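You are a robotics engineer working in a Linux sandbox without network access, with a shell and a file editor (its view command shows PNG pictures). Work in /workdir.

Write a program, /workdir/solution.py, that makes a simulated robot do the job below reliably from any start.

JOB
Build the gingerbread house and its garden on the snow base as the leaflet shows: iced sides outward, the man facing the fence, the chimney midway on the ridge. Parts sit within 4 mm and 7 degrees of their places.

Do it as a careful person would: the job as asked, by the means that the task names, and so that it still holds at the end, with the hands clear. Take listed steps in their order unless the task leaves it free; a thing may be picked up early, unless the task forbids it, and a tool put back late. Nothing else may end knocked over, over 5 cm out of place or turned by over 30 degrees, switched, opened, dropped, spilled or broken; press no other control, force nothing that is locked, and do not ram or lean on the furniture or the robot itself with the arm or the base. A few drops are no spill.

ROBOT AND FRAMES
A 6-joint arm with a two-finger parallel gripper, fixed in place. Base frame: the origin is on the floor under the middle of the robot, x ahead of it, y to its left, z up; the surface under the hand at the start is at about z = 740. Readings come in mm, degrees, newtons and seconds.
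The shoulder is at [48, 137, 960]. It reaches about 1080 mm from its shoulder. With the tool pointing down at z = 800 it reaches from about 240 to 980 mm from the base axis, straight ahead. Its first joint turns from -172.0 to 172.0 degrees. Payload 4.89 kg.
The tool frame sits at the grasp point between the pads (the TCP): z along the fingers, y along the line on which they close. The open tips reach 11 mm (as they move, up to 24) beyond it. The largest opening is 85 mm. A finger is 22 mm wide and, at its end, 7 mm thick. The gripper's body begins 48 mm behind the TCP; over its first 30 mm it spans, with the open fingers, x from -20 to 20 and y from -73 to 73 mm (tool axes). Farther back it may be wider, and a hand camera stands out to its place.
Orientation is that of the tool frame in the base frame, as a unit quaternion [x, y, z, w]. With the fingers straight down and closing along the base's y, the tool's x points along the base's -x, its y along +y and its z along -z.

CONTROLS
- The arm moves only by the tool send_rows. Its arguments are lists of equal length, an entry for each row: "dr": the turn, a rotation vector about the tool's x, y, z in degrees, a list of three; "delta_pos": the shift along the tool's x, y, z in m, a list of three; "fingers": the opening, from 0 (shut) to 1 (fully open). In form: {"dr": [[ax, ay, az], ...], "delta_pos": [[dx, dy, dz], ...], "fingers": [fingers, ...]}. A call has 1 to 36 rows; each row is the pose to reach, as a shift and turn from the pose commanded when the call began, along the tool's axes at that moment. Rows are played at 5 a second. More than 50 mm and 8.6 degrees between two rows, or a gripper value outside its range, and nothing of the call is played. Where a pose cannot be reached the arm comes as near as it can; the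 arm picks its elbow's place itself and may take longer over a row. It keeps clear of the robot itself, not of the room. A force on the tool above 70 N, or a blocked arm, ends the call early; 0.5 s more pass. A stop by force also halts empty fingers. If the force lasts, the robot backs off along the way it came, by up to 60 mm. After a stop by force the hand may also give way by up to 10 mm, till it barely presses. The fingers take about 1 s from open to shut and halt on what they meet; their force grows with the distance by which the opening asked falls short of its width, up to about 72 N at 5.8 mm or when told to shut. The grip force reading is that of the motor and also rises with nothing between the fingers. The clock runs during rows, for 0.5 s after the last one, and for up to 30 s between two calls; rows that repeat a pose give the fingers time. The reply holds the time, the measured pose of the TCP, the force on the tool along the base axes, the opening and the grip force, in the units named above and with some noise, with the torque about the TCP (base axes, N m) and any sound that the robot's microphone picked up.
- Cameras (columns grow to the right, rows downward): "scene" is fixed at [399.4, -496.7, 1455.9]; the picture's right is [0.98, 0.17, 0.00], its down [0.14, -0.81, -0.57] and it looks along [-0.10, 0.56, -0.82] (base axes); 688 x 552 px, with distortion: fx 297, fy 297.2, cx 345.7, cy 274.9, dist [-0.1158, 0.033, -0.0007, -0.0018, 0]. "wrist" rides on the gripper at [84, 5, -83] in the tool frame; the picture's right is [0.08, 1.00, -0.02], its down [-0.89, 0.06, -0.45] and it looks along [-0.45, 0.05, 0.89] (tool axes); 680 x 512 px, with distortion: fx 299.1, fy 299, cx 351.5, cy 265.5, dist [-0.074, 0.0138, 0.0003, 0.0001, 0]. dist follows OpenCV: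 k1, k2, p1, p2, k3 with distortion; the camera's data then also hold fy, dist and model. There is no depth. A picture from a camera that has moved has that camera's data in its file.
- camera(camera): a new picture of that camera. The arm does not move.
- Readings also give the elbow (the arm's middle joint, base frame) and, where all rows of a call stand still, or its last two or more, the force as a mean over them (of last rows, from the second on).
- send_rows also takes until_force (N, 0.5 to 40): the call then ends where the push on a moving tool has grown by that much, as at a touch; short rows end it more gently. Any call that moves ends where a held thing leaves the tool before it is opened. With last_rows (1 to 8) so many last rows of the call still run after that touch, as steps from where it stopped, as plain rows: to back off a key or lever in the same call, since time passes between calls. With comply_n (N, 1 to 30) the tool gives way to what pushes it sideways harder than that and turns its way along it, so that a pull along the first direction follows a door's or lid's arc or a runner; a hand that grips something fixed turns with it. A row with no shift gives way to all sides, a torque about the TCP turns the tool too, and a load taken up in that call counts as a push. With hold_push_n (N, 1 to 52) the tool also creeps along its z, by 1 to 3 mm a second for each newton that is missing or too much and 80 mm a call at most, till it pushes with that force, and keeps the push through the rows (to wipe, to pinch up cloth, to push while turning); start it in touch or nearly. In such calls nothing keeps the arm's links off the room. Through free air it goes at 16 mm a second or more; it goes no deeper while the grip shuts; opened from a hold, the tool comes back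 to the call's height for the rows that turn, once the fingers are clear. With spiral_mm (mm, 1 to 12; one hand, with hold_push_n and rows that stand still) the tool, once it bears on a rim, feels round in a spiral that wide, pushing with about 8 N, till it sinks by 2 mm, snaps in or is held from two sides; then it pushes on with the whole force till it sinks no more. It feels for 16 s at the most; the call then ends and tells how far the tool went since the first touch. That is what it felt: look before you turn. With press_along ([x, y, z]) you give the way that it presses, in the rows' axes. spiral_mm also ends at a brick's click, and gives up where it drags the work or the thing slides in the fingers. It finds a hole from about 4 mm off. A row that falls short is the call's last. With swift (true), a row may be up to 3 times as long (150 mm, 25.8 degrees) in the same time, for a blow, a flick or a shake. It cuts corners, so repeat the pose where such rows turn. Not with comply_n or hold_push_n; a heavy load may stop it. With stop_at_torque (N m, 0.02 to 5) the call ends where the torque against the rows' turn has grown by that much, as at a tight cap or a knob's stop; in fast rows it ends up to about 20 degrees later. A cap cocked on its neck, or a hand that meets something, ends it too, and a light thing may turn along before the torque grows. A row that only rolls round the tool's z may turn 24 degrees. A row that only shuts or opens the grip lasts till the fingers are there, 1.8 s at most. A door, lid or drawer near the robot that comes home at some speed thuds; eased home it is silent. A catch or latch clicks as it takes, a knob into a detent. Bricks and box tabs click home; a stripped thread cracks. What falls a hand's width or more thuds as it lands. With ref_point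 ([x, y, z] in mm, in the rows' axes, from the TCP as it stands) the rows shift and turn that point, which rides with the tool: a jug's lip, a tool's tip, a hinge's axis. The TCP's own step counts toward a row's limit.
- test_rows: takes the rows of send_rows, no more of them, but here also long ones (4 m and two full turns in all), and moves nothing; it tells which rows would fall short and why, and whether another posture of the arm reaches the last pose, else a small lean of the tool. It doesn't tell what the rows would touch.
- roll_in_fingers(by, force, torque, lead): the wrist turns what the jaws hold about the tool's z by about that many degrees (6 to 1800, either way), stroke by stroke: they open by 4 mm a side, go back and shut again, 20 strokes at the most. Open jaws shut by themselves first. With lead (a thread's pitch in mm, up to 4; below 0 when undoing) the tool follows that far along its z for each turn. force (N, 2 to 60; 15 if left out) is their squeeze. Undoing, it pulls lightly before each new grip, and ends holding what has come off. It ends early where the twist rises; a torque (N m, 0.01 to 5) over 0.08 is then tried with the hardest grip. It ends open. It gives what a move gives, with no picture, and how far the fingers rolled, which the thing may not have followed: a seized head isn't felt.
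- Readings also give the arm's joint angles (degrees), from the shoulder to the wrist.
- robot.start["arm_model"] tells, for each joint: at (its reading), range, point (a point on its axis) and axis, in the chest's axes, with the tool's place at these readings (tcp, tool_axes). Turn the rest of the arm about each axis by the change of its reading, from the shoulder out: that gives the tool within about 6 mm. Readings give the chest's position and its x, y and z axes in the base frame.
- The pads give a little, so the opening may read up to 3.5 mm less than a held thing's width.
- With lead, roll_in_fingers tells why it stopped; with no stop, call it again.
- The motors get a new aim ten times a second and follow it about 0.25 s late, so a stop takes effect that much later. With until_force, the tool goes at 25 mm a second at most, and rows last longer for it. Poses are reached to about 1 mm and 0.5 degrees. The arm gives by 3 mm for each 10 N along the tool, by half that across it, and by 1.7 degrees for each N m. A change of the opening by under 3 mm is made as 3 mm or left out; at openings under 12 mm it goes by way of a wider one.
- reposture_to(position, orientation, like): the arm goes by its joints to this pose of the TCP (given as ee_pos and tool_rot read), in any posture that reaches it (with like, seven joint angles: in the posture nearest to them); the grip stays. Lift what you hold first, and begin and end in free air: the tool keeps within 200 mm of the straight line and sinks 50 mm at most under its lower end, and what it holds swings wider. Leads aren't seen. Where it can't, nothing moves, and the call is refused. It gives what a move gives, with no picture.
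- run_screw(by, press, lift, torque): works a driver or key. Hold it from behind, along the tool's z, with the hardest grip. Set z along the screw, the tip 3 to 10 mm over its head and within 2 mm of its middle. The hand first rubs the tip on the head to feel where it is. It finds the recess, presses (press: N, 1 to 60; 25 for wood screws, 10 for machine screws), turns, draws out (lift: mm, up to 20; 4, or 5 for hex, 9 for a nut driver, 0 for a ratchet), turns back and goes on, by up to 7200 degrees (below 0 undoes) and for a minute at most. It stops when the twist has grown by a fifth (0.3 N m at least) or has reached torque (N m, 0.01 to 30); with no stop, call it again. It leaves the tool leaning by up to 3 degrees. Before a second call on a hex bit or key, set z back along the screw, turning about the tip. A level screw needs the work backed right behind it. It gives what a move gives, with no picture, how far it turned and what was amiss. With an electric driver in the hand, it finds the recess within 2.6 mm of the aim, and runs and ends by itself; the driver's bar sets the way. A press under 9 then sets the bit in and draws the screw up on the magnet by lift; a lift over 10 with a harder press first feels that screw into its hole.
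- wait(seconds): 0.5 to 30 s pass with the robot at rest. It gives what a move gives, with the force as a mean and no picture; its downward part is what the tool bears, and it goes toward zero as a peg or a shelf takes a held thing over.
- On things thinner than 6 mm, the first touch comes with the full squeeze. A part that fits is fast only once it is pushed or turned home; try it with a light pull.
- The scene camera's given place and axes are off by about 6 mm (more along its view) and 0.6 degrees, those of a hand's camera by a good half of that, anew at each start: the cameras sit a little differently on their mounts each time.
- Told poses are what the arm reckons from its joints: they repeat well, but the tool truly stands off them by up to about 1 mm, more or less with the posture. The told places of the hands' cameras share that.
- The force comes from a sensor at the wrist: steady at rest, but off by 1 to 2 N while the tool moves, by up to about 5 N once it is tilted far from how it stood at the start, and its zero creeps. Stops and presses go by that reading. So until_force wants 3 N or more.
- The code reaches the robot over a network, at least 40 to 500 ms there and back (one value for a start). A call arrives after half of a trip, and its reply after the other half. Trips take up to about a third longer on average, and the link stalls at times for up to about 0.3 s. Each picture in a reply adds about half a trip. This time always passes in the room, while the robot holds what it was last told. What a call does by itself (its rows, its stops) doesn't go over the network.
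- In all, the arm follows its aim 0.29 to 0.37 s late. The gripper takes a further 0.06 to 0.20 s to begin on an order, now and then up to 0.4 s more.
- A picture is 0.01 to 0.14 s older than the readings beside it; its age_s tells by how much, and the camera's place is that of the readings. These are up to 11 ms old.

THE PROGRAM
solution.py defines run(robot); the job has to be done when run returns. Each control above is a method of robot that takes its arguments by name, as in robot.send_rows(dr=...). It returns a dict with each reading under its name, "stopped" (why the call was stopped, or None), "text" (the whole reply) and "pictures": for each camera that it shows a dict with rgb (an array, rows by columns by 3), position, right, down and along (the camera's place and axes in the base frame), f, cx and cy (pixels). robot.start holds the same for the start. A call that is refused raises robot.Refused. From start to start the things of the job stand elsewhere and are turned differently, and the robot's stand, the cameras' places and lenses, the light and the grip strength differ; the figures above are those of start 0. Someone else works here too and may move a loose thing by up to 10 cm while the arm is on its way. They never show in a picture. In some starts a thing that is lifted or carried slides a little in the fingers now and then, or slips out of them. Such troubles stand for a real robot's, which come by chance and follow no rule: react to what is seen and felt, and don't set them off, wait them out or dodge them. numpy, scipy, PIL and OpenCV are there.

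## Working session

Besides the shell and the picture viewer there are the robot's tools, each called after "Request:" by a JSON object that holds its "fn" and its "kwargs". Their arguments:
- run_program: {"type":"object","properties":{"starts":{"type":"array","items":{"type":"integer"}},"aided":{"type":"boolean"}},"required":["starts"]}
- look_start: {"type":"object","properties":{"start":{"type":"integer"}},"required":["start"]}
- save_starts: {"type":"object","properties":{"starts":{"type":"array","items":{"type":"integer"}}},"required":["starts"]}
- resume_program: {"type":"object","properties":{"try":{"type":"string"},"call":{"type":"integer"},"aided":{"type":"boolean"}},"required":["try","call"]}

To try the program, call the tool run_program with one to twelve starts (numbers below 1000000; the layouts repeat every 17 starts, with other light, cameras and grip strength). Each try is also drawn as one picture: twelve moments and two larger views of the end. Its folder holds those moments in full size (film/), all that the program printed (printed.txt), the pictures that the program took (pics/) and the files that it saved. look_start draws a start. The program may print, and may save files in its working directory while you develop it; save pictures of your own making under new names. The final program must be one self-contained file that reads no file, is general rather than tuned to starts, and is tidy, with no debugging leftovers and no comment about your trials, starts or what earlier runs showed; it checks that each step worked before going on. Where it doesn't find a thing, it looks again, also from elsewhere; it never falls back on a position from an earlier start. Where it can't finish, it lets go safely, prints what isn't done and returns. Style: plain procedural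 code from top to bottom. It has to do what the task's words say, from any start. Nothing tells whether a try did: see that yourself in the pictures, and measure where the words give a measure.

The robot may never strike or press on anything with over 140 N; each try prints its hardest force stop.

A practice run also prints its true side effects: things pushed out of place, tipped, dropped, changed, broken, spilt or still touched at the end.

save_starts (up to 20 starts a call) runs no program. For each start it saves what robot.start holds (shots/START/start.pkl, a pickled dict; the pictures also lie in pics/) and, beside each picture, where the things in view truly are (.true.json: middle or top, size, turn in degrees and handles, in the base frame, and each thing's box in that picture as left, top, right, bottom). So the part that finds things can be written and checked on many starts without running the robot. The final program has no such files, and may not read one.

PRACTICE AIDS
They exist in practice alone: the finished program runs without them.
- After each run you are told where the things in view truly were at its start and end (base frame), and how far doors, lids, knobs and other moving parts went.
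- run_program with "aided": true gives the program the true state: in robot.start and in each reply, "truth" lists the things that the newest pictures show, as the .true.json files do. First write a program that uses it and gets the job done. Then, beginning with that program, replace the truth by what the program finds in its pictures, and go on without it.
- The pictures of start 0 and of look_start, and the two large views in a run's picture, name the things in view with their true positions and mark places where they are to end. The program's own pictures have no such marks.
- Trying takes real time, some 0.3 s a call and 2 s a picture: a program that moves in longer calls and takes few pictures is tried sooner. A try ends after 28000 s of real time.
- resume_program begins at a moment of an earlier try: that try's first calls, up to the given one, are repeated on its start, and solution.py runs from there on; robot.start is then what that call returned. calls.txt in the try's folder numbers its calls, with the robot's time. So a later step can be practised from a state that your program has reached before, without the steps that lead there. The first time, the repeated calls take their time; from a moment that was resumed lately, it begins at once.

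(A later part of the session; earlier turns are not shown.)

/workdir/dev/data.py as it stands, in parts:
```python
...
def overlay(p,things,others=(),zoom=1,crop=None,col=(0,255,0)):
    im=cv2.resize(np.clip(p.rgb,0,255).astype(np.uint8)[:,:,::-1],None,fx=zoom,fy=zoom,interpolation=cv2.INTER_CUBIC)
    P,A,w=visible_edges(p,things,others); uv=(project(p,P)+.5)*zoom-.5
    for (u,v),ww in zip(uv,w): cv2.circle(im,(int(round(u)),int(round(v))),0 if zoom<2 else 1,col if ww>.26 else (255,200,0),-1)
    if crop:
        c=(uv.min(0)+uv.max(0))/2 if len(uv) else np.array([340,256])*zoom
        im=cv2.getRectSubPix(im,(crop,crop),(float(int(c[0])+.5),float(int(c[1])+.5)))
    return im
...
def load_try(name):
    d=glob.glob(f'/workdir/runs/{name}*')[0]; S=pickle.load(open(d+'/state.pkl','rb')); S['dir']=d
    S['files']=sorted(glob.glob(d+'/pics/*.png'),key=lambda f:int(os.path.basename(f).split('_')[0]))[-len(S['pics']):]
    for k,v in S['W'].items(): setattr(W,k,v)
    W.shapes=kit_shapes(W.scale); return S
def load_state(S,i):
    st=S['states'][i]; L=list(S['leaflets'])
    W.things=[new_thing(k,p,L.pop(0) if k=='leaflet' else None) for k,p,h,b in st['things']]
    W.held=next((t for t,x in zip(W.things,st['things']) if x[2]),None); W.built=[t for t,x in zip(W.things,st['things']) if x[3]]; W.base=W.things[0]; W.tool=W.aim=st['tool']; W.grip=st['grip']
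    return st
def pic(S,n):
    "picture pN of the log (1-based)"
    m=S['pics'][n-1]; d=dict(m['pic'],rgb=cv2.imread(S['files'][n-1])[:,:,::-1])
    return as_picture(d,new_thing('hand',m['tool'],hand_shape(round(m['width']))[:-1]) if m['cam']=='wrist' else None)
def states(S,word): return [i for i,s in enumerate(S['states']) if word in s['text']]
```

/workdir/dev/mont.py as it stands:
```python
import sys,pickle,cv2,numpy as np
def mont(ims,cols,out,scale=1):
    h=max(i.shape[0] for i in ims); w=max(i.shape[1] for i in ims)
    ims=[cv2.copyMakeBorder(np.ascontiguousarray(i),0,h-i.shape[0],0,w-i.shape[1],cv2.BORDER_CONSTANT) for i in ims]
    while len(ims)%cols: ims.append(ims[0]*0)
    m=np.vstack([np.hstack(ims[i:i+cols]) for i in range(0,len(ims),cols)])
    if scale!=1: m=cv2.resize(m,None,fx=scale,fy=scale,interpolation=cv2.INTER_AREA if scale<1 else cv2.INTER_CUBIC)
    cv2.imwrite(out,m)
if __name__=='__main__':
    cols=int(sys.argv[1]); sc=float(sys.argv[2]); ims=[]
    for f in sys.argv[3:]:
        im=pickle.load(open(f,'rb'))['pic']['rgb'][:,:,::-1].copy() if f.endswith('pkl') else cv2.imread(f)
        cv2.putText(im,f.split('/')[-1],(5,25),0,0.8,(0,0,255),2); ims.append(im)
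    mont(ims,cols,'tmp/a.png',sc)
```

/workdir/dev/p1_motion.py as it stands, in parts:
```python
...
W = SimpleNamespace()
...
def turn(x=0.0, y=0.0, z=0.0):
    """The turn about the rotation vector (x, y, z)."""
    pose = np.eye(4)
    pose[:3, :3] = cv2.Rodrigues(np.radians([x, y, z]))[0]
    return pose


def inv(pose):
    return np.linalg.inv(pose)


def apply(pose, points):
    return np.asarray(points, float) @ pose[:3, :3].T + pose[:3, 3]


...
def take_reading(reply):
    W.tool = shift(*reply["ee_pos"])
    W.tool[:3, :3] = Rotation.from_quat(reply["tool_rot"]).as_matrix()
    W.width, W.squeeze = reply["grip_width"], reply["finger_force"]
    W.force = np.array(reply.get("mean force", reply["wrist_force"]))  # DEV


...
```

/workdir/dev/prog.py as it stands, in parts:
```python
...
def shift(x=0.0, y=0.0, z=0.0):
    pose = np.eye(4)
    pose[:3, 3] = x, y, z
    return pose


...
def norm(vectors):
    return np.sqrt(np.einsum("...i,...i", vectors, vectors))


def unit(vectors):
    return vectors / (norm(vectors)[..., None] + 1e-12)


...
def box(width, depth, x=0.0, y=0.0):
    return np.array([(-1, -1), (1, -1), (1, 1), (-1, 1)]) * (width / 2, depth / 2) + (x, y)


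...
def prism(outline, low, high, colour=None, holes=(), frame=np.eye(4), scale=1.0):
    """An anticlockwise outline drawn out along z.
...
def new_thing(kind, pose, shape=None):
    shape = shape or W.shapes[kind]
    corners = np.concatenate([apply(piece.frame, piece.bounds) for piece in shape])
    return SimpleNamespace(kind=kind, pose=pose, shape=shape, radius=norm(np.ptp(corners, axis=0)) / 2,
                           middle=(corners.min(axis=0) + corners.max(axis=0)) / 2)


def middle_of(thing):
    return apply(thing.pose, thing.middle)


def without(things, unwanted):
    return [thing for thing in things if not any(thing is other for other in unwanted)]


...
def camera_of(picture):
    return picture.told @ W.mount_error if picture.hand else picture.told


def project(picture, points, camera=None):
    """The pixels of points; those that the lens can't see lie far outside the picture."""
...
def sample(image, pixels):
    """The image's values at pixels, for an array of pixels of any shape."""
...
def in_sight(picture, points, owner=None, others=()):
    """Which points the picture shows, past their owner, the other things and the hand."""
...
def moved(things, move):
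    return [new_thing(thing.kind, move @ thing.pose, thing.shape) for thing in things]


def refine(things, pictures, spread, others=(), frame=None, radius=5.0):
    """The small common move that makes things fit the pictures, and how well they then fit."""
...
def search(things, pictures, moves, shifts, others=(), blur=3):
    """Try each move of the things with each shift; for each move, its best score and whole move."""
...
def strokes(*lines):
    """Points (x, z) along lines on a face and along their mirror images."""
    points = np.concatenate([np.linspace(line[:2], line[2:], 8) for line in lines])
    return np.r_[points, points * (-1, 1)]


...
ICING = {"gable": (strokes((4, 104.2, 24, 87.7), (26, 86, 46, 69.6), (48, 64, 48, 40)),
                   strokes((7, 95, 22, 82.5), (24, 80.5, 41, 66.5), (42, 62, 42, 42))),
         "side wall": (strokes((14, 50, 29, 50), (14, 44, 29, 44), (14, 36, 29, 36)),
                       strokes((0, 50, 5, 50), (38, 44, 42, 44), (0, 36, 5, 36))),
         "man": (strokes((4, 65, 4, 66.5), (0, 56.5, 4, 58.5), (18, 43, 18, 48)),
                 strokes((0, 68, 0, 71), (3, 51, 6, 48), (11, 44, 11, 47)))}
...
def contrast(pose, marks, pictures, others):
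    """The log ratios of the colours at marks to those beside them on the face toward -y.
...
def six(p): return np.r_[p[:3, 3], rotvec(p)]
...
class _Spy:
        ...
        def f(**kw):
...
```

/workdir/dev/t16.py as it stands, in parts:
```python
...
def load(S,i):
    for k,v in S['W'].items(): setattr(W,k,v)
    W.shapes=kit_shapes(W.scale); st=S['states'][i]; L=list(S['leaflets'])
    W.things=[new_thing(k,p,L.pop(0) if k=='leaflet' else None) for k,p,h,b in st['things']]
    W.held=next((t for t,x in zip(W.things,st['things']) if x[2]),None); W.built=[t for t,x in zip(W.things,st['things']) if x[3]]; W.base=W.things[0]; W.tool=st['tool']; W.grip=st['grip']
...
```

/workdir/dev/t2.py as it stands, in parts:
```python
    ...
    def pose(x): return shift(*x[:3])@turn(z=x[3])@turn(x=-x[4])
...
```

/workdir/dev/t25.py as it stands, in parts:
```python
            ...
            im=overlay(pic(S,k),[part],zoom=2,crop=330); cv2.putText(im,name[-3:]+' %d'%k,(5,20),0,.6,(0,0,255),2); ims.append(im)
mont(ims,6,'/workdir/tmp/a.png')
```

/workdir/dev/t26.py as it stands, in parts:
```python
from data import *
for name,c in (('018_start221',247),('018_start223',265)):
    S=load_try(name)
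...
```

```bash
cd /workdir/dev
cat > t28.py <<'E'
from data import *
ims=[]
for name in ('018_start221','018_start225','018_start219'):
    S=load_try(name); i=states(S,'evidence wall')[-1]; st=load_state(S,i); n=st['pics']
    G=[t for t in W.things if t.kind=='gable']; g=G[1]
    print(name,six(g.pose))
    for k in range(n-5,n+1):
        p=pic(S,k); print(k,[ (np.round(r[1],2),round(s,2)) for r,s in (contrast(q,ICING['gable'],[p],without(W.things,[g])) for q in (g.pose,g.pose@turn(z=180)))], apply(inv(g.pose),camera_of(p)[:3,3]).round())
        im=overlay(p,[g],W.things,zoom=1,crop=230); cv2.putText(im,str(k),(5,20),0,.6,(0,0,255),2); ims.append(im)
mont(ims,6,'/workdir/tmp/a.png')
S=load_try('018_start215'); F=[(k,r['mean force']) for k,kw,r in S['calls'] if 'mean force' in r]
print([f[2] for k,f in F[60:100]])
E
OMP_NUM_THREADS=1 python3 t28.py; cat ../runs/018*/log.txt | grep -c ' == '; grep -B9 SPIRAL ../runs/018*/log.txt | grep -E '==|SPIRAL' | cut -c14-90
```

```text
018_start221 [781.6  694.46 744.17  -0.07   0.18 -84.16]
30 [(np.float64(0.16), np.float64(0.67)), (np.float64(0.0), 0.0)] [   1. -209.  240.]
31 [(np.float64(0.0), 0.0), (np.float64(0.0), 0.0)] [ 56.  26. 269.]
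32 [(np.float64(0.17), np.float64(0.33)), (np.float64(0.0), 0.0)] [  74. -191.  241.]
33 [(np.float64(0.0), 0.0), (np.float64(0.0), 0.0)] [104.  47. 245.]
34 [(np.float64(0.28), np.float64(0.46)), (np.float64(0.0), 0.0)] [ -94. -181.  233.]
35 [(np.float64(0.0), 0.0), (np.float64(0.0), 0.0)] [ 32. -28. 283.]
018_start225 [ 886.52  518.96  739.23   -0.04    0.15 -101.01]
30 [(np.float64(0.18), np.float64(0.67)), (np.float64(0.0), 0.0)] [  -3. -218.  251.]
31 [(np.float64(0.0), 0.0), (np.float64(0.0), 0.0)] [ 65.  31. 258.]
32 [(np.float64(0.14), np.float64(0.25)), (np.float64(0.0), 0.0)] [  79. -208.  215.]
33 [(np.float64(0.0), 0.0), (np.float64(0.0), 0.0)] [ 96.  31. 246.]
34 [(np.float64(0.2), np.float64(0.42)), (np.float64(0.0), 0.0)] [ -62. -167.  251.]
35 [(np.float64(0.0), 0.0), (np.float64(0.0), 0.0)] [-14. -33. 282.]
018_start219 [829.04 609.01 748.26   0.17   0.    93.27]
76 [(np.float64(0.0), 0.0), (np.float64(0.13), np.float64(0.67))] [ -2. 220. 267.]
77 [(np.float64(0.0), 0.0), (np.float64(0.0), 0.0)] [-48. -32. 279.]
78 [(np.float64(0.0), 0.0), (np.float64(0.17), np.float64(0.33))] [-73. 195. 249.]
79 [(np.float64(0.0), 0.0), (np.float64(0.0), 0.0)] [-93. -48. 256.]
80 [(np.float64(0.0), 0.0), (np.float64(0.08), np.float64(0.4))] [ 60. 181. 262.]
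81 [(np.float64(0.0), 0.0), (np.float64(0.0), 0.0)] [ 39.  44. 289.]
[0.67, 0.7, 0.05, 0.84, -0.23, 1.12, 0.31, 0.34, 0.65, 0.36, 1.1, -0.48, 1.1, 1.23, 0.79, 1.41, 0.63, 1.3, 0.29, 2.19, 1.17, 0.35, 0.48, 0.82, 1.84, 0.58, 1.21, 0.67, 0.87, 1.19, 0.93, 1.12, 0.63, 1.22, 0.43, 0.71, 1.1, 0.63, 1.5, 0.73]
225
tart215/log.txt:c481 p132 t927 SPIRAL -0.10
tart218/log.txt:c519 p151 t1073 SPIRAL -0.96
tart218/log.txt:c543 p156 t1114 SPIRAL -0.93
tart218/log.txt:c567 p161 t1160 SPIRAL -1.82
tart219/log.txt-c244 p103 t544 == roof 2.81 [0.0 -4.7 10.8] [-0.1 -0.1 46.5] 
tart219/log.txt:c259 p106 t589 SPIRAL -10.70
tart220/log.txt-c173 p69 t347 == roof 2.79 [0.0 -4.7 10.8] [0.1 -0.0 34.2] [3
tart220/log.txt:c188 p72 t378 SPIRAL 1.49
tart220/log.txt-c193 p74 t383 == roof 2.79 [0.0 -4.7 10.8] [0.0 -0.3 12.8] [-
tart220/log.txt:c208 p77 t410 SPIRAL 13.78
tart220/log.txt:c214 p78 t428 SPIRAL -6.94
tart220/log.txt:c265 p92 t512 SPIRAL -1.78
tart220/log.txt:c289 p97 t566 SPIRAL 11.89
tart220/log.txt:c299 p98 t598 SPIRAL 11.96
tart220/log.txt:c309 p99 t629 SPIRAL 11.94
tart220/log.txt:c768 p194 t1472 SPIRAL -0.53
tart220/log.txt:c792 p199 t1510 SPIRAL -0.22
tart221/log.txt-c178 p66 t372 == roof 2.83 [0.0 -4.7 10.7] [0.2 0.1 -19.4] [4
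tart221/log.txt:c193 p69 t399 SPIRAL 0.47
tart222/log.txt:c550 p165 t1104 SPIRAL -0.53
tart223/log.txt-c141 p53 t297 == roof 2.81 [0.0 -4.7 10.8] [0.0 0.1 -68.8] [-
tart223/log.txt:c156 p56 t343 SPIRAL -6.04
tart223/log.txt-c161 p58 t350 == roof 2.81 [0.0 -4.7 10.8] [-0.1 -0.3 38.1] [
tart223/log.txt:c176 p61 t383 SPIRAL 18.92
tart223/log.txt:c182 p62 t396 SPIRAL 9.15
tart223/log.txt:c188 p63 t413 SPIRAL 0.43
tart223/log.txt:c239 p77 t519 SPIRAL 5.13
tart223/log.txt:c249 p78 t553 SPIRAL -4.69
tart223/log.txt:c677 p165 t1373 SPIRAL -1.11
tart224/log.txt-c167 p66 t379 == roof 2.85 [0.0 -4.7 10.7] [-0.1 -0.1 25.9] [
tart224/log.txt:c182 p69 t425 SPIRAL -5.86
tart224/log.txt-c187 p71 t432 == roof 2.85 [0.0 -4.7 10.7] [-0.2 0.2 -51.2] [
tart224/log.txt:c202 p74 t480 SPIRAL -7.67
tart225/log.txt:c254 p83 t532 SPIRAL -2.08
tart225/log.txt:c555 p138 t1140 SPIRAL -1.50
tart226/log.txt:c144 p53 t298 SPIRAL -1.96
tart226/log.txt-c149 p55 t303 == roof 2.81 [0.0 -4.7 10.8] [0.1 -0.1 -84.5] [
tart226/log.txt:c164 p58 t350 SPIRAL -4.06
tart226/log.txt:c226 p73 t463 SPIRAL -2.34
```

View /workdir/tmp/a.png

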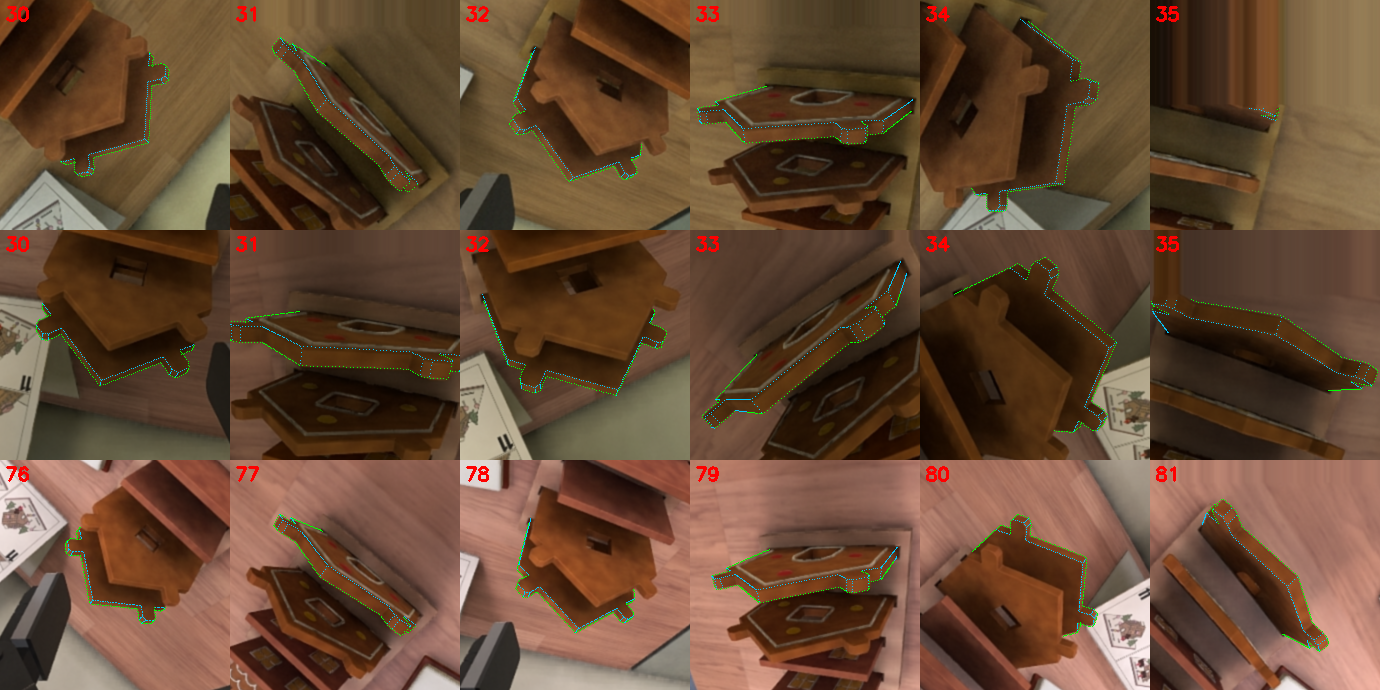

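```bash
cd /workdir/dev && for r in 215 218 219 220 221 222 223 224 225 226; do echo "# $r"; awk '/== roof/{p=1} /== chimney/{p=0} p' ../runs/018_start$r/log.txt | grep -E 'in hand|left|SPIRAL|placed' | cut -d' ' -f4- | cut -c1-95 | head -8; done
```

```text
# 215
in hand 0.63 [-1.8 -0.0 4.1 -0.1 -2.9 0.1] 21.70 T[0.1 0.9 1.2]/0
left [-0.3 0.1 -4.0 -0.1 0.0 -0.0] [-0.7 1.9 3.9]
placed roof True 3.02 T[-0.3 1.0 -2.7]/-0
in hand 0.64 [0.2 -0.2 0.9 0.2 -5.4 0.1] 21.70 T[-0.0 0.6 0.9]/0
left [0.5 0.3 -3.9 -0.2 -0.2 -0.1] [-1.4 -3.0 6.2]
placed roof True 3.00 T[1.0 0.9 -2.4]/-0
# 218
in hand 0.60 [-0.5 0.2 1.9 -0.1 -5.0 -0.1] 19.70 T[0.9 -0.1 0.9]/-1
left [-0.1 0.5 -2.6 -0.3 0.1 0.0] [-0.2 2.9 0.4]
placed roof True 1.92 T[0.3 -0.7 -1.1]/-0
in hand 0.66 [-0.5 -0.0 2.1 0.2 -5.2 -0.2] 19.70 T[0.7 0.5 0.7]/0
left [0.4 0.7 -2.5 -0.1 -0.1 0.1] [0.1 -2.0 -0.6]
placed roof True 2.11 T[0.1 -0.6 -1.5]/-0
# 219
in hand 0.62 [0.7 0.1 1.5 -0.0 -4.6 -0.1] 21.80 T[0.3 -0.5 -0.2]/-1
left [0.5 0.2 7.0 -0.2 -0.6 0.1] [-1.1 0.4 -0.5]
SPIRAL -10.70
placed roof False 0.00 T[-2.4 -18.5 -5.1]/-0
in hand 0.65 [-0.2 -0.4 1.2 0.3 -4.7 0.2] 21.80 T[-0.4 0.1 0.3]/-0
left [0.1 0.3 -4.7 -0.1 0.2 -0.2] [0.2 -1.2 3.1]
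placed roof False 0.00 T[4.7 -20.1 -2.6]/-0
# 220
in hand 0.58 [0.7 -0.1 1.0 0.1 -5.2 -0.0] 20.50 T[-0.4 -0.1 0.9]/0
left [-0.1 0.2 10.5 -0.0 0.1 0.2] [0.7 1.0 -2.1]
SPIRAL 1.49
placed roof False 0.00 T[-8.3 -86.3 -31.1]/-40
in hand 0.46 [-0.7 0.2 -0.9 -0.2 0.5 0.1] 21.10 T[-0.0 1.5 1.5]/0
left [0.3 0.1 21.1 -0.1 0.0 0.1] [0.7 -1.8 -0.9]
SPIRAL 13.78
in hand 0.47 [-0.9 -0.0 -0.9 -0.3 0.9 0.6] 20.80 T[-0.4 1.4 0.6]/-0
# 221
in hand 0.55 [0.1 -0.1 -0.9 0.0 0.2 -0.1] 19.20 T[-0.2 -0.3 0.5]/0
left [-0.1 0.6 -4.0 -0.3 -0.2 0.0] [1.9 0.5 3.0]
placed roof False 0.00 T[-6.1 -15.9 -4.4]/-0
in hand 0.69 [-0.5 -0.3 1.7 0.2 -5.2 0.1] 19.20 T[0.3 0.3 0.1]/-0
left [0.0 0.1 6.9 -0.0 0.4 0.0] [0.6 0.8 1.0]
SPIRAL 0.47
placed roof False 0.00 T[10.2 -68.9 -8.1]/-4
# 222
REPLY stopped in row 1: the held thing left the tool; the commanded pose is  {} [0.1 -0.5 0.3]
in hand 0.57 [-1.0 0.0 3.1 -0.1 -2.4 0.1] 20.00 T[-0.2 0.3 0.4]/-0
left [-0.7 0.7 -1.9 0.1 0.2 -0.1] [1.9 -0.9 0.1]
placed roof True 2.67 T[-1.2 -0.5 -1.2]/-0
in hand 0.66 [-1.7 0.1 3.6 -0.1 -1.7 0.1] 20.00 T[0.1 -0.1 1.1]/-0
left [-0.1 0.4 -2.0 0.1 0.2 0.0] [0.1 -0.2 1.9]
placed roof True 1.92 T[-0.6 -0.8 -1.0]/-0
# 223
in hand 0.62 [0.0 -0.0 0.3 0.0 -5.5 0.1] 20.80 T[-0.3 0.1 1.9]/0
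left [-0.1 0.6 10.7 -0.1 -0.1 -0.2] [0.9 1.6 -0.7]
SPIRAL -6.04
placed roof False 0.00 T[-2.8 -60.5 -22.7]/-1
in hand 0.57 [0.1 -0.1 1.1 0.1 -5.2 0.1] 20.80 T[-0.1 0.6 0.7]/0
left [0.4 0.3 24.1 -0.1 -0.2 -0.0] [-0.9 -0.4 1.1]
SPIRAL 18.92
in hand 0.58 [-0.2 0.0 -0.0 -0.1 -5.0 0.3] 20.80 T[-0.6 0.8 0.9]/-1
# 224
in hand 0.58 [0.3 0.0 1.0 -0.0 -4.5 0.0] 19.50 T[0.3 0.3 1.1]/-0
left [0.1 -0.1 9.6 0.0 -0.1 -0.1] [0.8 1.1 0.4]
SPIRAL -5.86
placed roof True 4.31 T[4.6 1.8 -3.3]/-0
in hand 0.57 [-0.4 -0.0 0.7 0.0 -4.3 0.0] 19.50 T[0.6 1.0 1.2]/0
left [-0.2 0.4 9.2 -0.1 0.0 0.2] [0.9 -0.9 -1.2]
SPIRAL -7.67
placed roof True 2.59 T[-9.4 3.3 -4.5]/-0
# 225
in hand 0.47 [0.1 -0.1 0.4 0.0 0.1 0.1] 21.60 T[0.3 0.4 -0.1]/0
left [0.5 0.4 3.8 -0.1 -0.5 -0.0] [1.8 2.1 -0.9]
placed roof True 4.76 T[0.9 -2.2 5.5]/-0
in hand 0.46 [0.2 0.1 -0.9 -0.1 0.6 -0.0] 21.60 T[-0.1 1.0 0.7]/-0
left [-0.1 0.3 -2.1 0.1 -0.1 0.1] [-1.3 -0.7 0.8]
placed roof True 1.84 T[-0.1 -1.1 -0.5]/-0
# 226
in hand 0.56 [0.4 0.0 -1.4 0.0 0.5 -0.1] 21.70 T[0.2 0.9 2.7]/-1
left [-0.4 1.0 11.8 -0.2 0.4 0.0] [-0.1 -1.1 -2.1]
SPIRAL -4.06
placed roof True 1.78 T[0.1 -0.5 1.4]/-0
in hand 0.67 [0.8 0.1 1.1 -0.2 -2.1 -0.0] 21.70 T[-0.0 1.1 1.4]/-0
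left [0.5 0.2 -1.1 0.2 -0.1 -0.2] [0.0 0.2 0.2]
placed roof True 2.06 T[0.8 0.3 0.7]/-0
```

```bash
cd /workdir/dev && cat > t29.py <<'E'
from data import *
import prog
L={'gable':(strokes((4, 104.2, 24, 87.7), (26, 86, 46, 69.6), (48, 64, 48, 40)),
   strokes((1.5,100,21,84.2),(23,82.5,43,66.1),(43.5,64,43.5,40)), strokes((7,107.7,27,91.2),(29,89.5,49,73.1),(52.5,64,52.5,40))),
   'side wall':(strokes((14, 50, 29, 50), (14, 44, 29, 44), (14, 36, 29, 36)),strokes((0,50,5,50),(0,44,5,44),(0,36,5,36)),strokes((38,50,42,50),(38,44,42,44),(38,36,42,36)))}
def con(pose,marks,pictures,others,lim):
    P=[apply(pose, np.insert(points, 1, -3.7, axis=1) * W.scale) for points in marks]
    total, seen = np.zeros(3), 0.0
    for picture in pictures:
        way = camera_of(picture)[:3, 3] - P[0].mean(axis=0); facing = -unit(way) @ pose[:3, 1]
        if facing > lim:
            both=np.all([in_sight(picture,p,None,others) for p in P],axis=0)
            c=[np.log(sample(picture.rgb, project(picture, p[both])) + 8) for p in P]
            weight = min(1.0, facing * 400 / norm(way)) ** 3 / len(P[0])
            total += weight * (c[0]-(c[1]+c[2])/2).sum(axis=0); seen += weight * both.sum()
    return total/(seen+1e-4),seen
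for d in sorted(glob.glob('/workdir/runs/01[158]*/state.pkl')):
    name=d.split('/')[-2]; S=load_try(name); I=states(S,'evidence wall'); st=load_state(S,I[-1]); n=st['pics']; ks=range(n-2*len(I)+1,n+1); ps=[pic(S,k) for k in ks]
    rack=[t for t in W.things if t.kind=='wall rack'][0]; T=sum([S['pics'][k-1]['truth'] or [] for k in ks],[]); out=name[-3:]
    for g in [t for t in W.things if t.kind in L]:
        t=min(T,key=lambda t:norm(t['centre']-middle_of(g))); pose=shift(*g.pose[:3,3]); pose[:3,:3]=rack.pose[:3,:3]
        out+=' | %s %4d'%(t['name'][0],(t['yaw']-six(rack.pose)[5]+90)%360-90)
        for q in (pose,pose@turn(z=180)):
            r,s=con(q,L[g.kind],ps,without(W.things,[g]),0.15); out+=' %5.2f/%.1f'%(r[1],s)
    print(out)
E
OMP_NUM_THREADS=1 python3 t29.py
```

```text
210 | s  179 -0.00/0.8  0.67/1.8 | s  179 -0.10/1.7  0.66/0.2 | d  179 -0.00/3.0  0.52/1.7 | w  179  0.02/1.7  0.54/0.7
213 | s    0  0.64/1.0  0.00/1.2 | s  179 -0.02/1.9  0.65/0.1 | d  179 -0.01/3.0  0.50/1.8 | w  179  0.00/1.5  0.56/1.0
214 | s  179 -0.00/0.9  0.63/1.0 | s  179 -0.12/1.6  0.57/0.3 | d  179  0.00/2.9  0.50/0.4 | w  179  0.00/1.5  0.48/0.1
215 | s  179 -0.00/1.3  0.62/1.3 | s  179 -0.11/2.2  0.61/0.2 | d  179  0.00/3.0  0.44/1.3 | w  179  0.02/1.3  0.42/1.3
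218 | s  180  0.00/0.8  0.63/0.8 | s  180 -0.11/1.5  0.70/0.1 | w  180  0.01/2.7  0.45/1.5 | d  180  0.02/1.7  0.48/1.9
219 | s  179 -0.00/0.5  0.64/1.1 | s  179 -0.09/1.2  0.57/0.1 | w  179  0.01/3.0  0.51/0.6 | d  179  0.01/1.7  0.44/0.1
220 | s  179 -0.01/1.4  0.65/0.9 | s  179 -0.09/2.4  0.00/0.0 | w  179  0.00/3.0  0.48/2.5 | d  179  0.02/1.3  0.56/2.2
221 | s  180 -0.00/0.9  0.67/1.0 | s  180 -0.07/1.7  0.68/0.3 | w  180  0.01/3.0  0.45/0.4 | d  180  0.03/1.6  0.33/0.1
222 | s  179 -0.00/1.0  0.61/1.6 | s  179 -0.09/1.7  0.60/0.0 | d  179 -0.00/2.7  0.45/1.8 | w  179 -0.01/1.7  0.49/1.4
223 | s  180 -0.01/0.6  0.64/0.3 | s  180 -0.09/1.0  0.65/0.1 | w    0  0.45/1.0 -0.02/0.1 | d    0  0.24/0.4  0.00/0.0
224 | s  180 -0.00/0.6  0.61/2.0 | s  180 -0.08/1.2  0.00/0.0 | d  180  0.00/2.7  0.54/2.2 | w  180  0.02/1.7  0.54/1.1
225 | s  180 -0.01/1.0  0.63/1.3 | s  180 -0.15/1.9  0.58/0.3 | w  180  0.01/3.0  0.45/0.5 | d  180  0.01/1.6  0.00/0.0
226 | s  180 -0.01/0.8  0.64/0.8 | s  180 -0.07/1.4  0.63/0.3 | w    0  0.34/1.8 -0.02/0.3 | d    0  0.18/0.5  0.00/0.0
```

```bash
cd /workdir/dev
cat > t30.py <<'E'
from data import *
ims=[]
for name,j in (('223',0),('226',0),('224',0),('224',1)):
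    S=load_try('018_start'+name); I=[i for i in states(S,'check base') if any(t[2] and t[0]=='roof' for t in S['states'][i]['things'])]
    st=load_state(S,I[j]+1); n=st['pics']; p=pic(S,n); W.held.pose=S['pics'][n-1]['tool']@inv(W.grip)
    im=overlay(p,W.built+[W.held],zoom=1.5)[:560,110:910]; cv2.putText(im,name,(5,20),0,.6,(0,0,255),2); ims.append(im)
mont(ims,2,'/workdir/tmp/a.png')
E
OMP_NUM_THREADS=1 python3 t30.py
```

```text
(no output)
```

View /workdir/tmp/a.png

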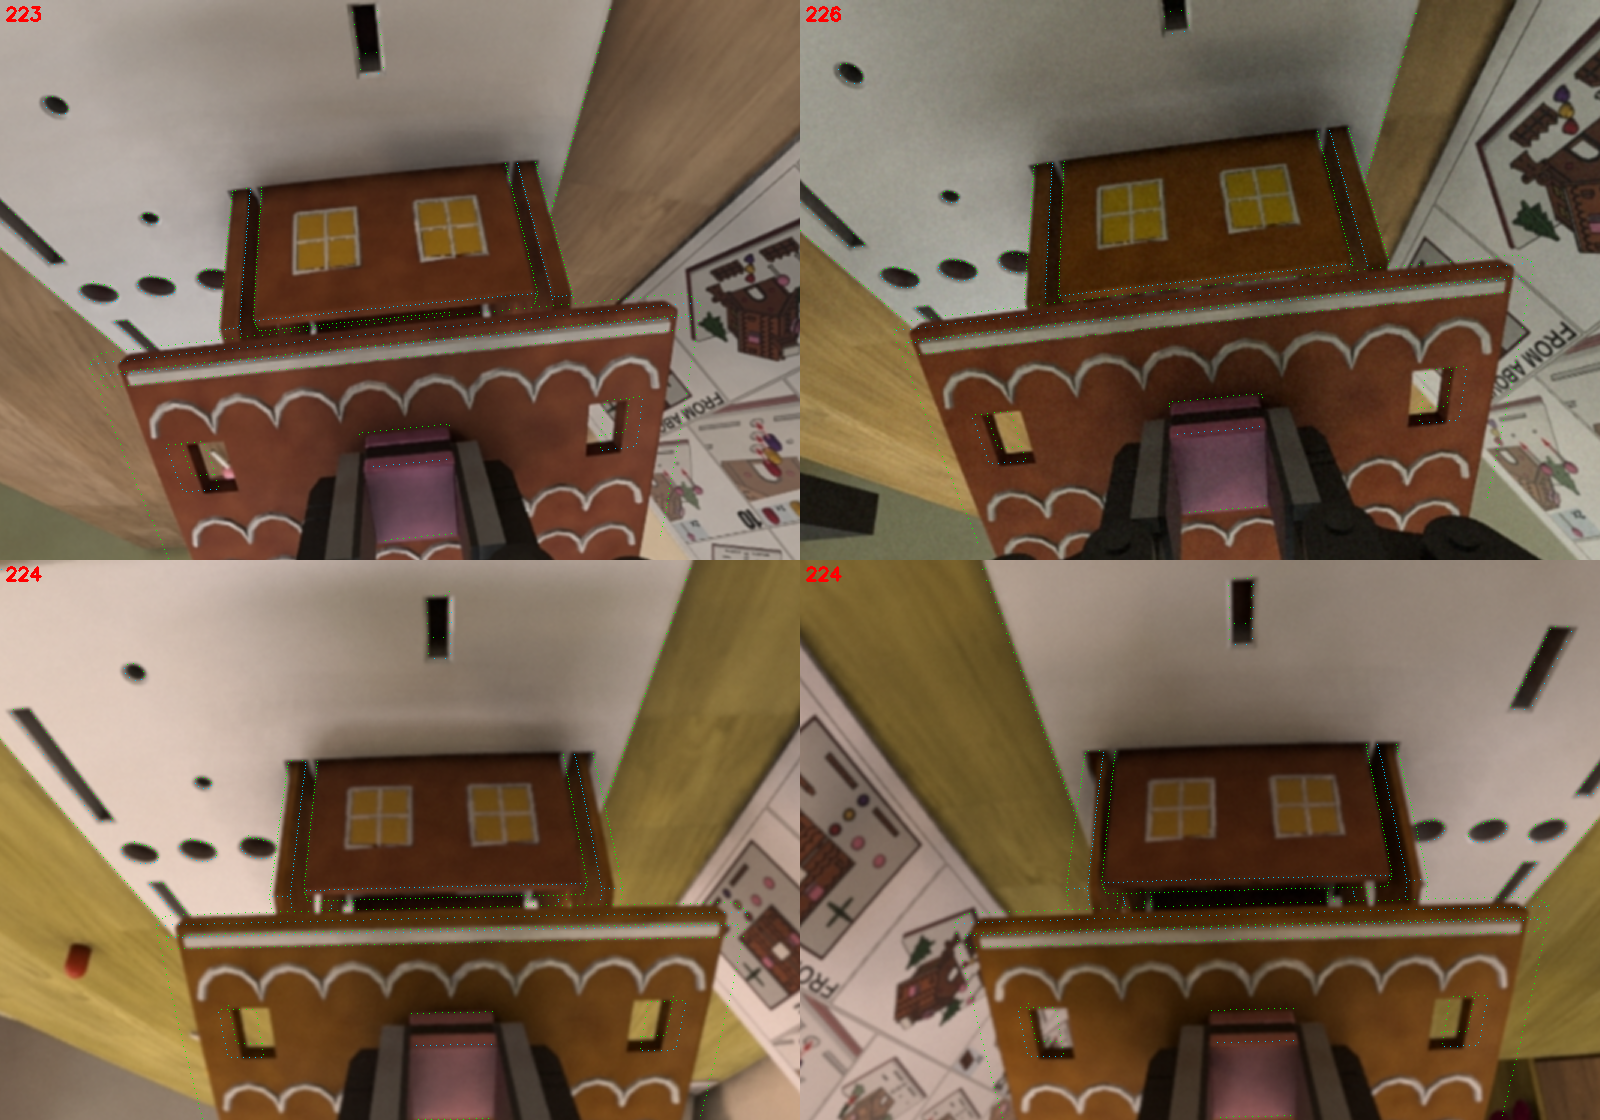

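```bash
cd /workdir/dev && cat > t31.py <<'E'
from data import *
ims=[]
for name in ('215','218','219','220','221','222','223','224','225','226'):
    S=load_try('018_start'+name); I=[i for i in states(S,'check base') if any(t[2] and t[0]=='roof' for t in S['states'][i]['things'])]
    st=load_state(S,I[0]+1); n=st['pics']; p=pic(S,n); tool=S['pics'][n-1]['tool']; R=W.held; R.pose=tool@inv(W.grip)
    cam=camera_of(p); way=unit(middle_of(R)-cam[:3,3]); fits=[]
    for d in range(-2,12,2):
        m0=shift(*d*way); mv,sh=refine(moved([R],m0),[p],(5,5,5,5,5,5),[],m0@R.pose); fits.append((sh,mv@m0))
    sh,mv=max(fits,key=lambda f:f[0])
    T=S['pics'][n-1]['truth']; tr=min([t for t in T if 'roof' in t['name']],key=lambda t:norm(t['centre']-middle_of(R))); tb=[t for t in T if 'snow' in t['name']][0]
    print(name,'%.2f'%sh,six(inv(R.pose)@mv@R.pose),'s %.3f'%W.scale,'true',np.array(tr['size'])/W.scale,np.array(tb['size'])/W.scale,'dz %.1f'%(tb['centre'][2]-tb['size'][2]/2-W.table),six(W.mount_error)[:3])
    if name in('223','226'): ims.append(overlay(p,moved([R],mv)+[new_thing('h',p.hand.pose,p.hand.shape)],zoom=1.5)[250:700,190:850]) if not setattr(p,'x',0) else 0
mont(ims,2,'/workdir/tmp/a.png')
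E
OMP_NUM_THREADS=1 python3 t31.py
```

```text
215 0.65 [ 0.41  3.12 -3.84  2.89  1.17  0.33] s 1.033 true [144.22  83.24  22.26] [288.44 247.78  18.39] dz -0.0 [ 1.56 -3.33 -2.49]
218 0.61 [ 1.1   2.1  -3.19  1.44  2.5   1.3 ] s 0.926 true [143.59  83.13  21.59] [287.17 247.23  18.35] dz -0.5 [ 2.34  0.14 -2.61]
219 0.63 [ 0.09  2.02 -4.68  2.27 -2.04 -0.75] s 1.061 true [144.22  82.95  21.68] [287.5  247.91  17.91] dz -0.6 [ 0.06  2.94 -6.66]
220 0.58 [-0.4   1.63 -0.34  5.3  -1.05 -0.3 ] s 1.033 true [143.25  82.27  22.26] [287.46 246.81  18.39] dz 0.0 [ 1.67 -0.28  0.69]
221 0.57 [-0.32  1.46  2.01  1.14 -0.17  0.26] s 0.926 true [143.6   83.14  21.59] [287.21 247.26  18.36] dz -0.6 [ 2.61 -1.39 -2.89]
222 0.57 [-0.03 -2.1  -3.32 -2.36 -0.56  0.13] s 0.939 true [143.79  83.08  22.37] [287.59 247.11  18.11] dz -0.1 [ 0.74 -2.17  0.42]
223 0.63 [ 1.82  3.96 -4.67  3.77  0.63  0.12] s 1.052 true [143.47  82.66  21.85] [286.94 247.03  18.05] dz -0.2 [ 2.91  1.09 -1.07]
224 0.61 [ 1.05  3.98 -6.8   3.86  3.75  1.26] s 0.957 true [143.23  82.59  21.95] [287.5  246.73  17.77] dz -0.5 [-0.05  2.47 -2.88]
225 0.62 [ 0.51  2.11 -0.93  5.02  0.65  0.14] s 1.045 true [143.5   82.27  22.  ] [287.   247.78  18.18] dz -0.8 [-2.62  2.55  8.46]
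226 0.63 [ 1.12  2.95 -4.39  3.5   1.74  0.63] s 1.055 true [144.03  82.44  21.79] [288.05 247.31  18.  ] dz 1.3 [-1.2   4.89 -0.17]
```

View /workdir/tmp/a.png

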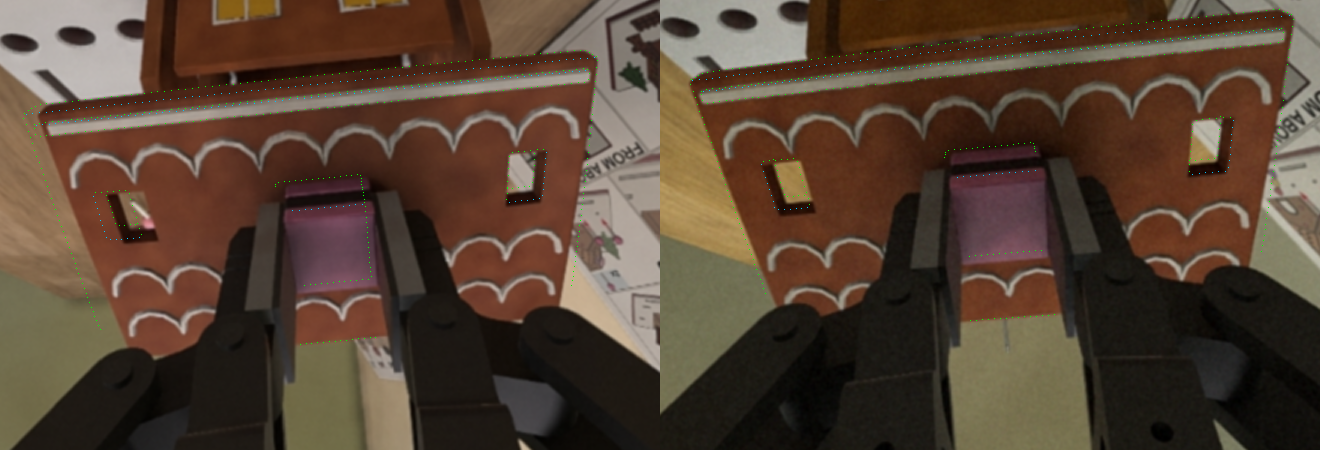

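```bash
cd /workdir/dev
cat > t32.py <<'E'
from data import *
def roof(k):
    s=W.scale
    return [prism(box(143.5*k,82.4),0,7,'brown',[box(10*k,15,x*k,-10) for x in(-55,55)],scale=s),prism(box(22*k,22,0,-4.7),7,21.4,'pink',scale=s),prism(box(138*k,3,0,-37),7,8.5,'white',scale=s)]
def length(pose,ps,spread):
    ks=np.arange(.88,1.035,.01); sc=[refine([new_thing('roof',pose,roof(k))],ps,spread,[],radius=3)[1] for k in ks]
    return '%.2f(%.2f)'%(ks[np.argmax(sc)],max(sc))
for name in sys.argv[1:]:
    S=load_try(name); out=name[-3:]
    for i0 in states(S,'== roof')[:2]:
        nx=lambda w:[i for i in states(S,w) if i>i0][0]
        st=load_state(S,nx('gripped')); out+=' | '+' '.join(st['text'].split()[4:7]); n=st['pics']; out+=' before '+length(W.held.pose,[pic(S,n-1),pic(S,n)],(2,2,.3,.2,.2,1))
        st=load_state(S,nx('in hand')); out+=' held '+length(W.held.pose,[pic(S,st['pics'])],(1,1,.02,.02,.02,1))
        st=load_state(S,nx('placed roof')); n=st['pics']; R=min([t for t in W.things if t.kind=='roof'],key=lambda t:norm(middle_of(t)-S['pics'][n-2]['tool'][:3,3]))
        out+=' after '+length(R.pose,[pic(S,n-1),pic(S,n)],(2,2,.3,1,.2,1))
    print(out)
E
OMP_NUM_THREADS=1 python3 t32.py 018_start215 018_start218 018_start222 018_start223 018_start224 018_start225 018_start226; grep -h -A9 '== chimney' ../runs/018*/log.txt | grep gripped | cut -d' ' -f5-7 | tr '\n' ';'
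```

```text
26.66 27.90 19.30;23.90 25.20 29.90;27.37 25.90 17.20;26.66 27.20 43.30;23.89 24.90 17.30;31.17 31.20 14.10;27.15 25.60 14.70;31.76 31.20 27.10;26.97 28.40 31.90;27.23 28.50 21.80;Traceback (most recent call last):
  File "/workdir/dev/t32.py", line 12, in <module>
    st=load_state(S,nx('gripped')); out+=' | '+' '.join(st['text'].split()[4:7]); n=st['pics']; out+=' before '+length(W.held.pose,[pic(S,n-1),pic(S,n)],(2,2,.3,.2,.2,1))
                                                                                                                       ^^^^^^^^^^^
AttributeError: 'NoneType' object has no attribute 'pose'
```

```bash
cd /workdir/dev && python3 - <<'E'
s=open('t32.py').read()
s=s.replace("' before '+length(W.held.pose,","' before '+length(min([t for t in W.things if t.kind=='roof'],key=lambda t:norm(middle_of(t)-W.tool[:3,3])).pose,")
open('t32.py','w').write(s)
E
OMP_NUM_THREADS=1 python3 t32.py 018_start215 018_start218 018_start223 018_start224 018_start225 018_start226
```

```text
215 | 22.73 21.70 15.50 before 1.00(0.80) held 0.96(0.60) after 1.00(0.74) | 22.73 21.70 14.40 before 1.00(0.83) held 0.96(0.60) after 1.00(0.72)
218 | 20.38 19.70 18.30 before 1.00(0.70) held 0.96(0.63) after 1.00(0.71) | 20.38 19.70 19.10 before 1.00(0.72) held 0.96(0.56) after 1.00(0.68)
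223 | 23.15 20.80 13.60 before 1.00(0.72) held 0.91(0.59) after 1.00(0.19) | 23.15 21.10 18.30 before 0.99(0.69) held 0.90(0.57) after 0.97(0.18)
224 | 21.04 19.50 30.20 before 1.00(0.69) held 0.93(0.63) after 0.99(0.69) | 21.04 19.50 30.10 before 1.00(0.67) held 0.94(0.56) after 0.91(0.46)
225 | 23.00 21.60 17.40 before 0.99(0.65) held 0.93(0.64) after 1.00(0.72) | 23.00 21.60 15.10 before 1.00(0.71) held 0.94(0.60) after 1.00(0.69)
226 | 23.22 22.00 14.80 before 1.00(0.73) held 0.95(0.62) after 1.00(0.73) | 23.22 21.70 14.90 before 1.00(0.66) held 0.94(0.77) after 1.00(0.78)
```

```bash
cd /workdir/dev
cat > stats.py <<'E'
import sys,re,glob,numpy as np,collections
np.set_printoptions(precision=1,suppress=True,linewidth=220)
D=collections.defaultdict(lambda:collections.defaultdict(list))
for d in sorted(sum([glob.glob(f'/workdir/runs/{p}*/log.txt') for p in sys.argv[1:]],[])):
    kind=None
    for l in open(d):
        w=l.split()
        if len(w)<5: continue
        if w[3]=='==': kind=None if 'PARK' in l else [x for x in w[4:6] if x.isalpha()][-1] if 'tree' not in l else w[4]; seen=set()
        if not kind: continue
        m=re.search(r'T\[(\S+) (\S+) (\S+)\]/(\S+)',l)
        key=w[3]+('*' if w[3]=='check' and kind in l else '')+('2' if w[3]=='check' and 'gripped' in seen else '')
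        if key in seen: continue
        seen.add(key)
        if m and key in('before','in','placed'): D[kind][key].append([float(x) for x in m.groups()])
        if key=='left': D[kind]['left'].append(float(l.split('[')[1].split()[2]))
        if key in('check*','check*2'): D[kind][key].append(float(re.search(r' (\d\.\d\d) ',l).group(1)))
for k,v in D.items():
    out='%-8s'%k
    for key in('before','in','placed'):
        if v[key]: a=np.array(v[key]); out+=' %s %s p85|%s'%(key,np.median(a,0)[:3],np.percentile(abs(a),85,axis=0))
    print(out); print('      left',np.round(np.percentile(v['left'] or [0],[0,25,50,75,90,100])),'score',(100*np.percentile(v['check*'] or [0],[0,15,50])).round(),(100*np.percentile(v['check*2'] or [0],[0,15,50])).round())
E
python3 stats.py 018 011 015; python3 - <<'E'
import pickle,glob
for d in sorted(glob.glob('/workdir/runs/018*/state.pkl')):
    S=pickle.load(open(d,'rb'))
    for p in S['pics']:
        t=[t for t in p['truth'] or [] if 'chim' in t['name']]
        if t: print([round(x/S['W']['scale'],1) for x in t[0]['size']],end=' '); break
E
```

```text
Traceback (most recent call last):
  File "/workdir/dev/stats.py", line 16, in <module>
    if key=='left': D[kind]['left'].append(float(l.split('[')[1].split()[2]))
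                                           ~~~~~^^^^^^^^^^^^^^^^^^^^^^^^^^^^
ValueError: could not convert string to float: '1.2]'
```

```bash
cd /workdir/dev && python3 stats.py 018
```

```text
gable    before [ 0.2 -0.1  1.3] p85|[0.8 0.7 1.8 0. ] in [0.3 0.  1.3] p85|[0.8 0.7 2.1 0.3] placed [-0.1  0.  -0.5] p85|[0.7 1.3 1.1 0. ]
      left [-2. -2. -2. -1. -1.  8.] score [34. 45. 57.] [11. 29. 42.]
wall     before [ 0.  -0.1  1.2] p85|[0.7 0.5 2.1 0. ] in [-0.2 -0.1  1.1] p85|[0.9 0.6 2.  0. ] placed [-0.1 -0.1 -0.5] p85|[0.7 0.9 1.1 0. ]
      left [-2. -2. -2. -1. -1.  9.] score [50. 52. 55.] [18. 34. 46.]
roof     before [0.2 0.1 0.9] p85|[0.8 0.6 1.4 0. ] in [0.1 0.3 0.9] p85|[0.4 1.  1.4 0.1] placed [ 0.  -1.  -2.7] p85|[ 8.5 67.3 18.3  1.4]
      left [-5. -3.  1. 10. 13. 24.] score [48. 54. 58.] [ 7.  8. 50.]
chimney 
      left [-6. -4. -1. -1. -0. -0.] score [ 2. 39. 44.] [10. 14. 42.]
lower    before [0.  0.3 1.2] p85|[0.7 0.7 1.8 1. ] in [-0.1  0.1  1.3] p85|[0.6 0.7 2.  1. ] placed [ 0.5 -0.1 -1.2] p85|[ 1.  10.2  3.  20. ]
      left [-2. -2. -2.  6. 23. 42.] score [ 7. 25. 45.] [ 1. 14. 28.]
upper    before [0.2 0.1 0.8] p85|[0.8 0.8 1.1 1. ] in [0.  0.2 0.7] p85|[1.1 0.7 1.1 1. ] placed [ 0.8  0.  -0.6] p85|[22.8  9.7 37.9 70.4]
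      left [-3. -2.  1. 19. 25. 28.] score [36. 41. 48.] [ 1.  3. 33.]
gumdrop 
      left [-1. -0.  2.  2.  2. 45.] score [16. 47. 58.] [30. 51. 57.]
pop      before [1.2 0.  0.5] p85|[5.6 0.8 1.6 2.8] in [-0.1 -0.1 -0.1] p85|[3.2 0.9 1.3 3.8] placed [ 0.1  0.2 -0.1] p85|[0.9 1.1 0.7 2.7]
      left [-6. -0.  8. 10. 16. 34.] score [20. 45. 62.] [13. 41. 54.]
man      before [-0.3 -0.2 -0.2] p85|[0.8 0.7 0.7 0. ] in [-0.4  0.1 -0.2] p85|[1.3 0.9 0.7 0. ] placed [-0.2  0.6 -0.5] p85|[0.4 1.3 0.9 0. ]
      left [-2. -1. -0.  9. 11. 12.] score [41. 43. 50.] [26. 28. 36.]
fence    before [0.  0.3 0.2] p85|[0.6 0.7 1.  0. ] in [-0.1  0.   0.3] p85|[0.9 0.7 1.3 0. ] placed [ 0.   0.4 -0.8] p85|[1.  1.  0.9 0. ]
      left [-1. -1. -0. 10. 10. 18.] score [26. 35. 39.] [18. 24. 28.]
```

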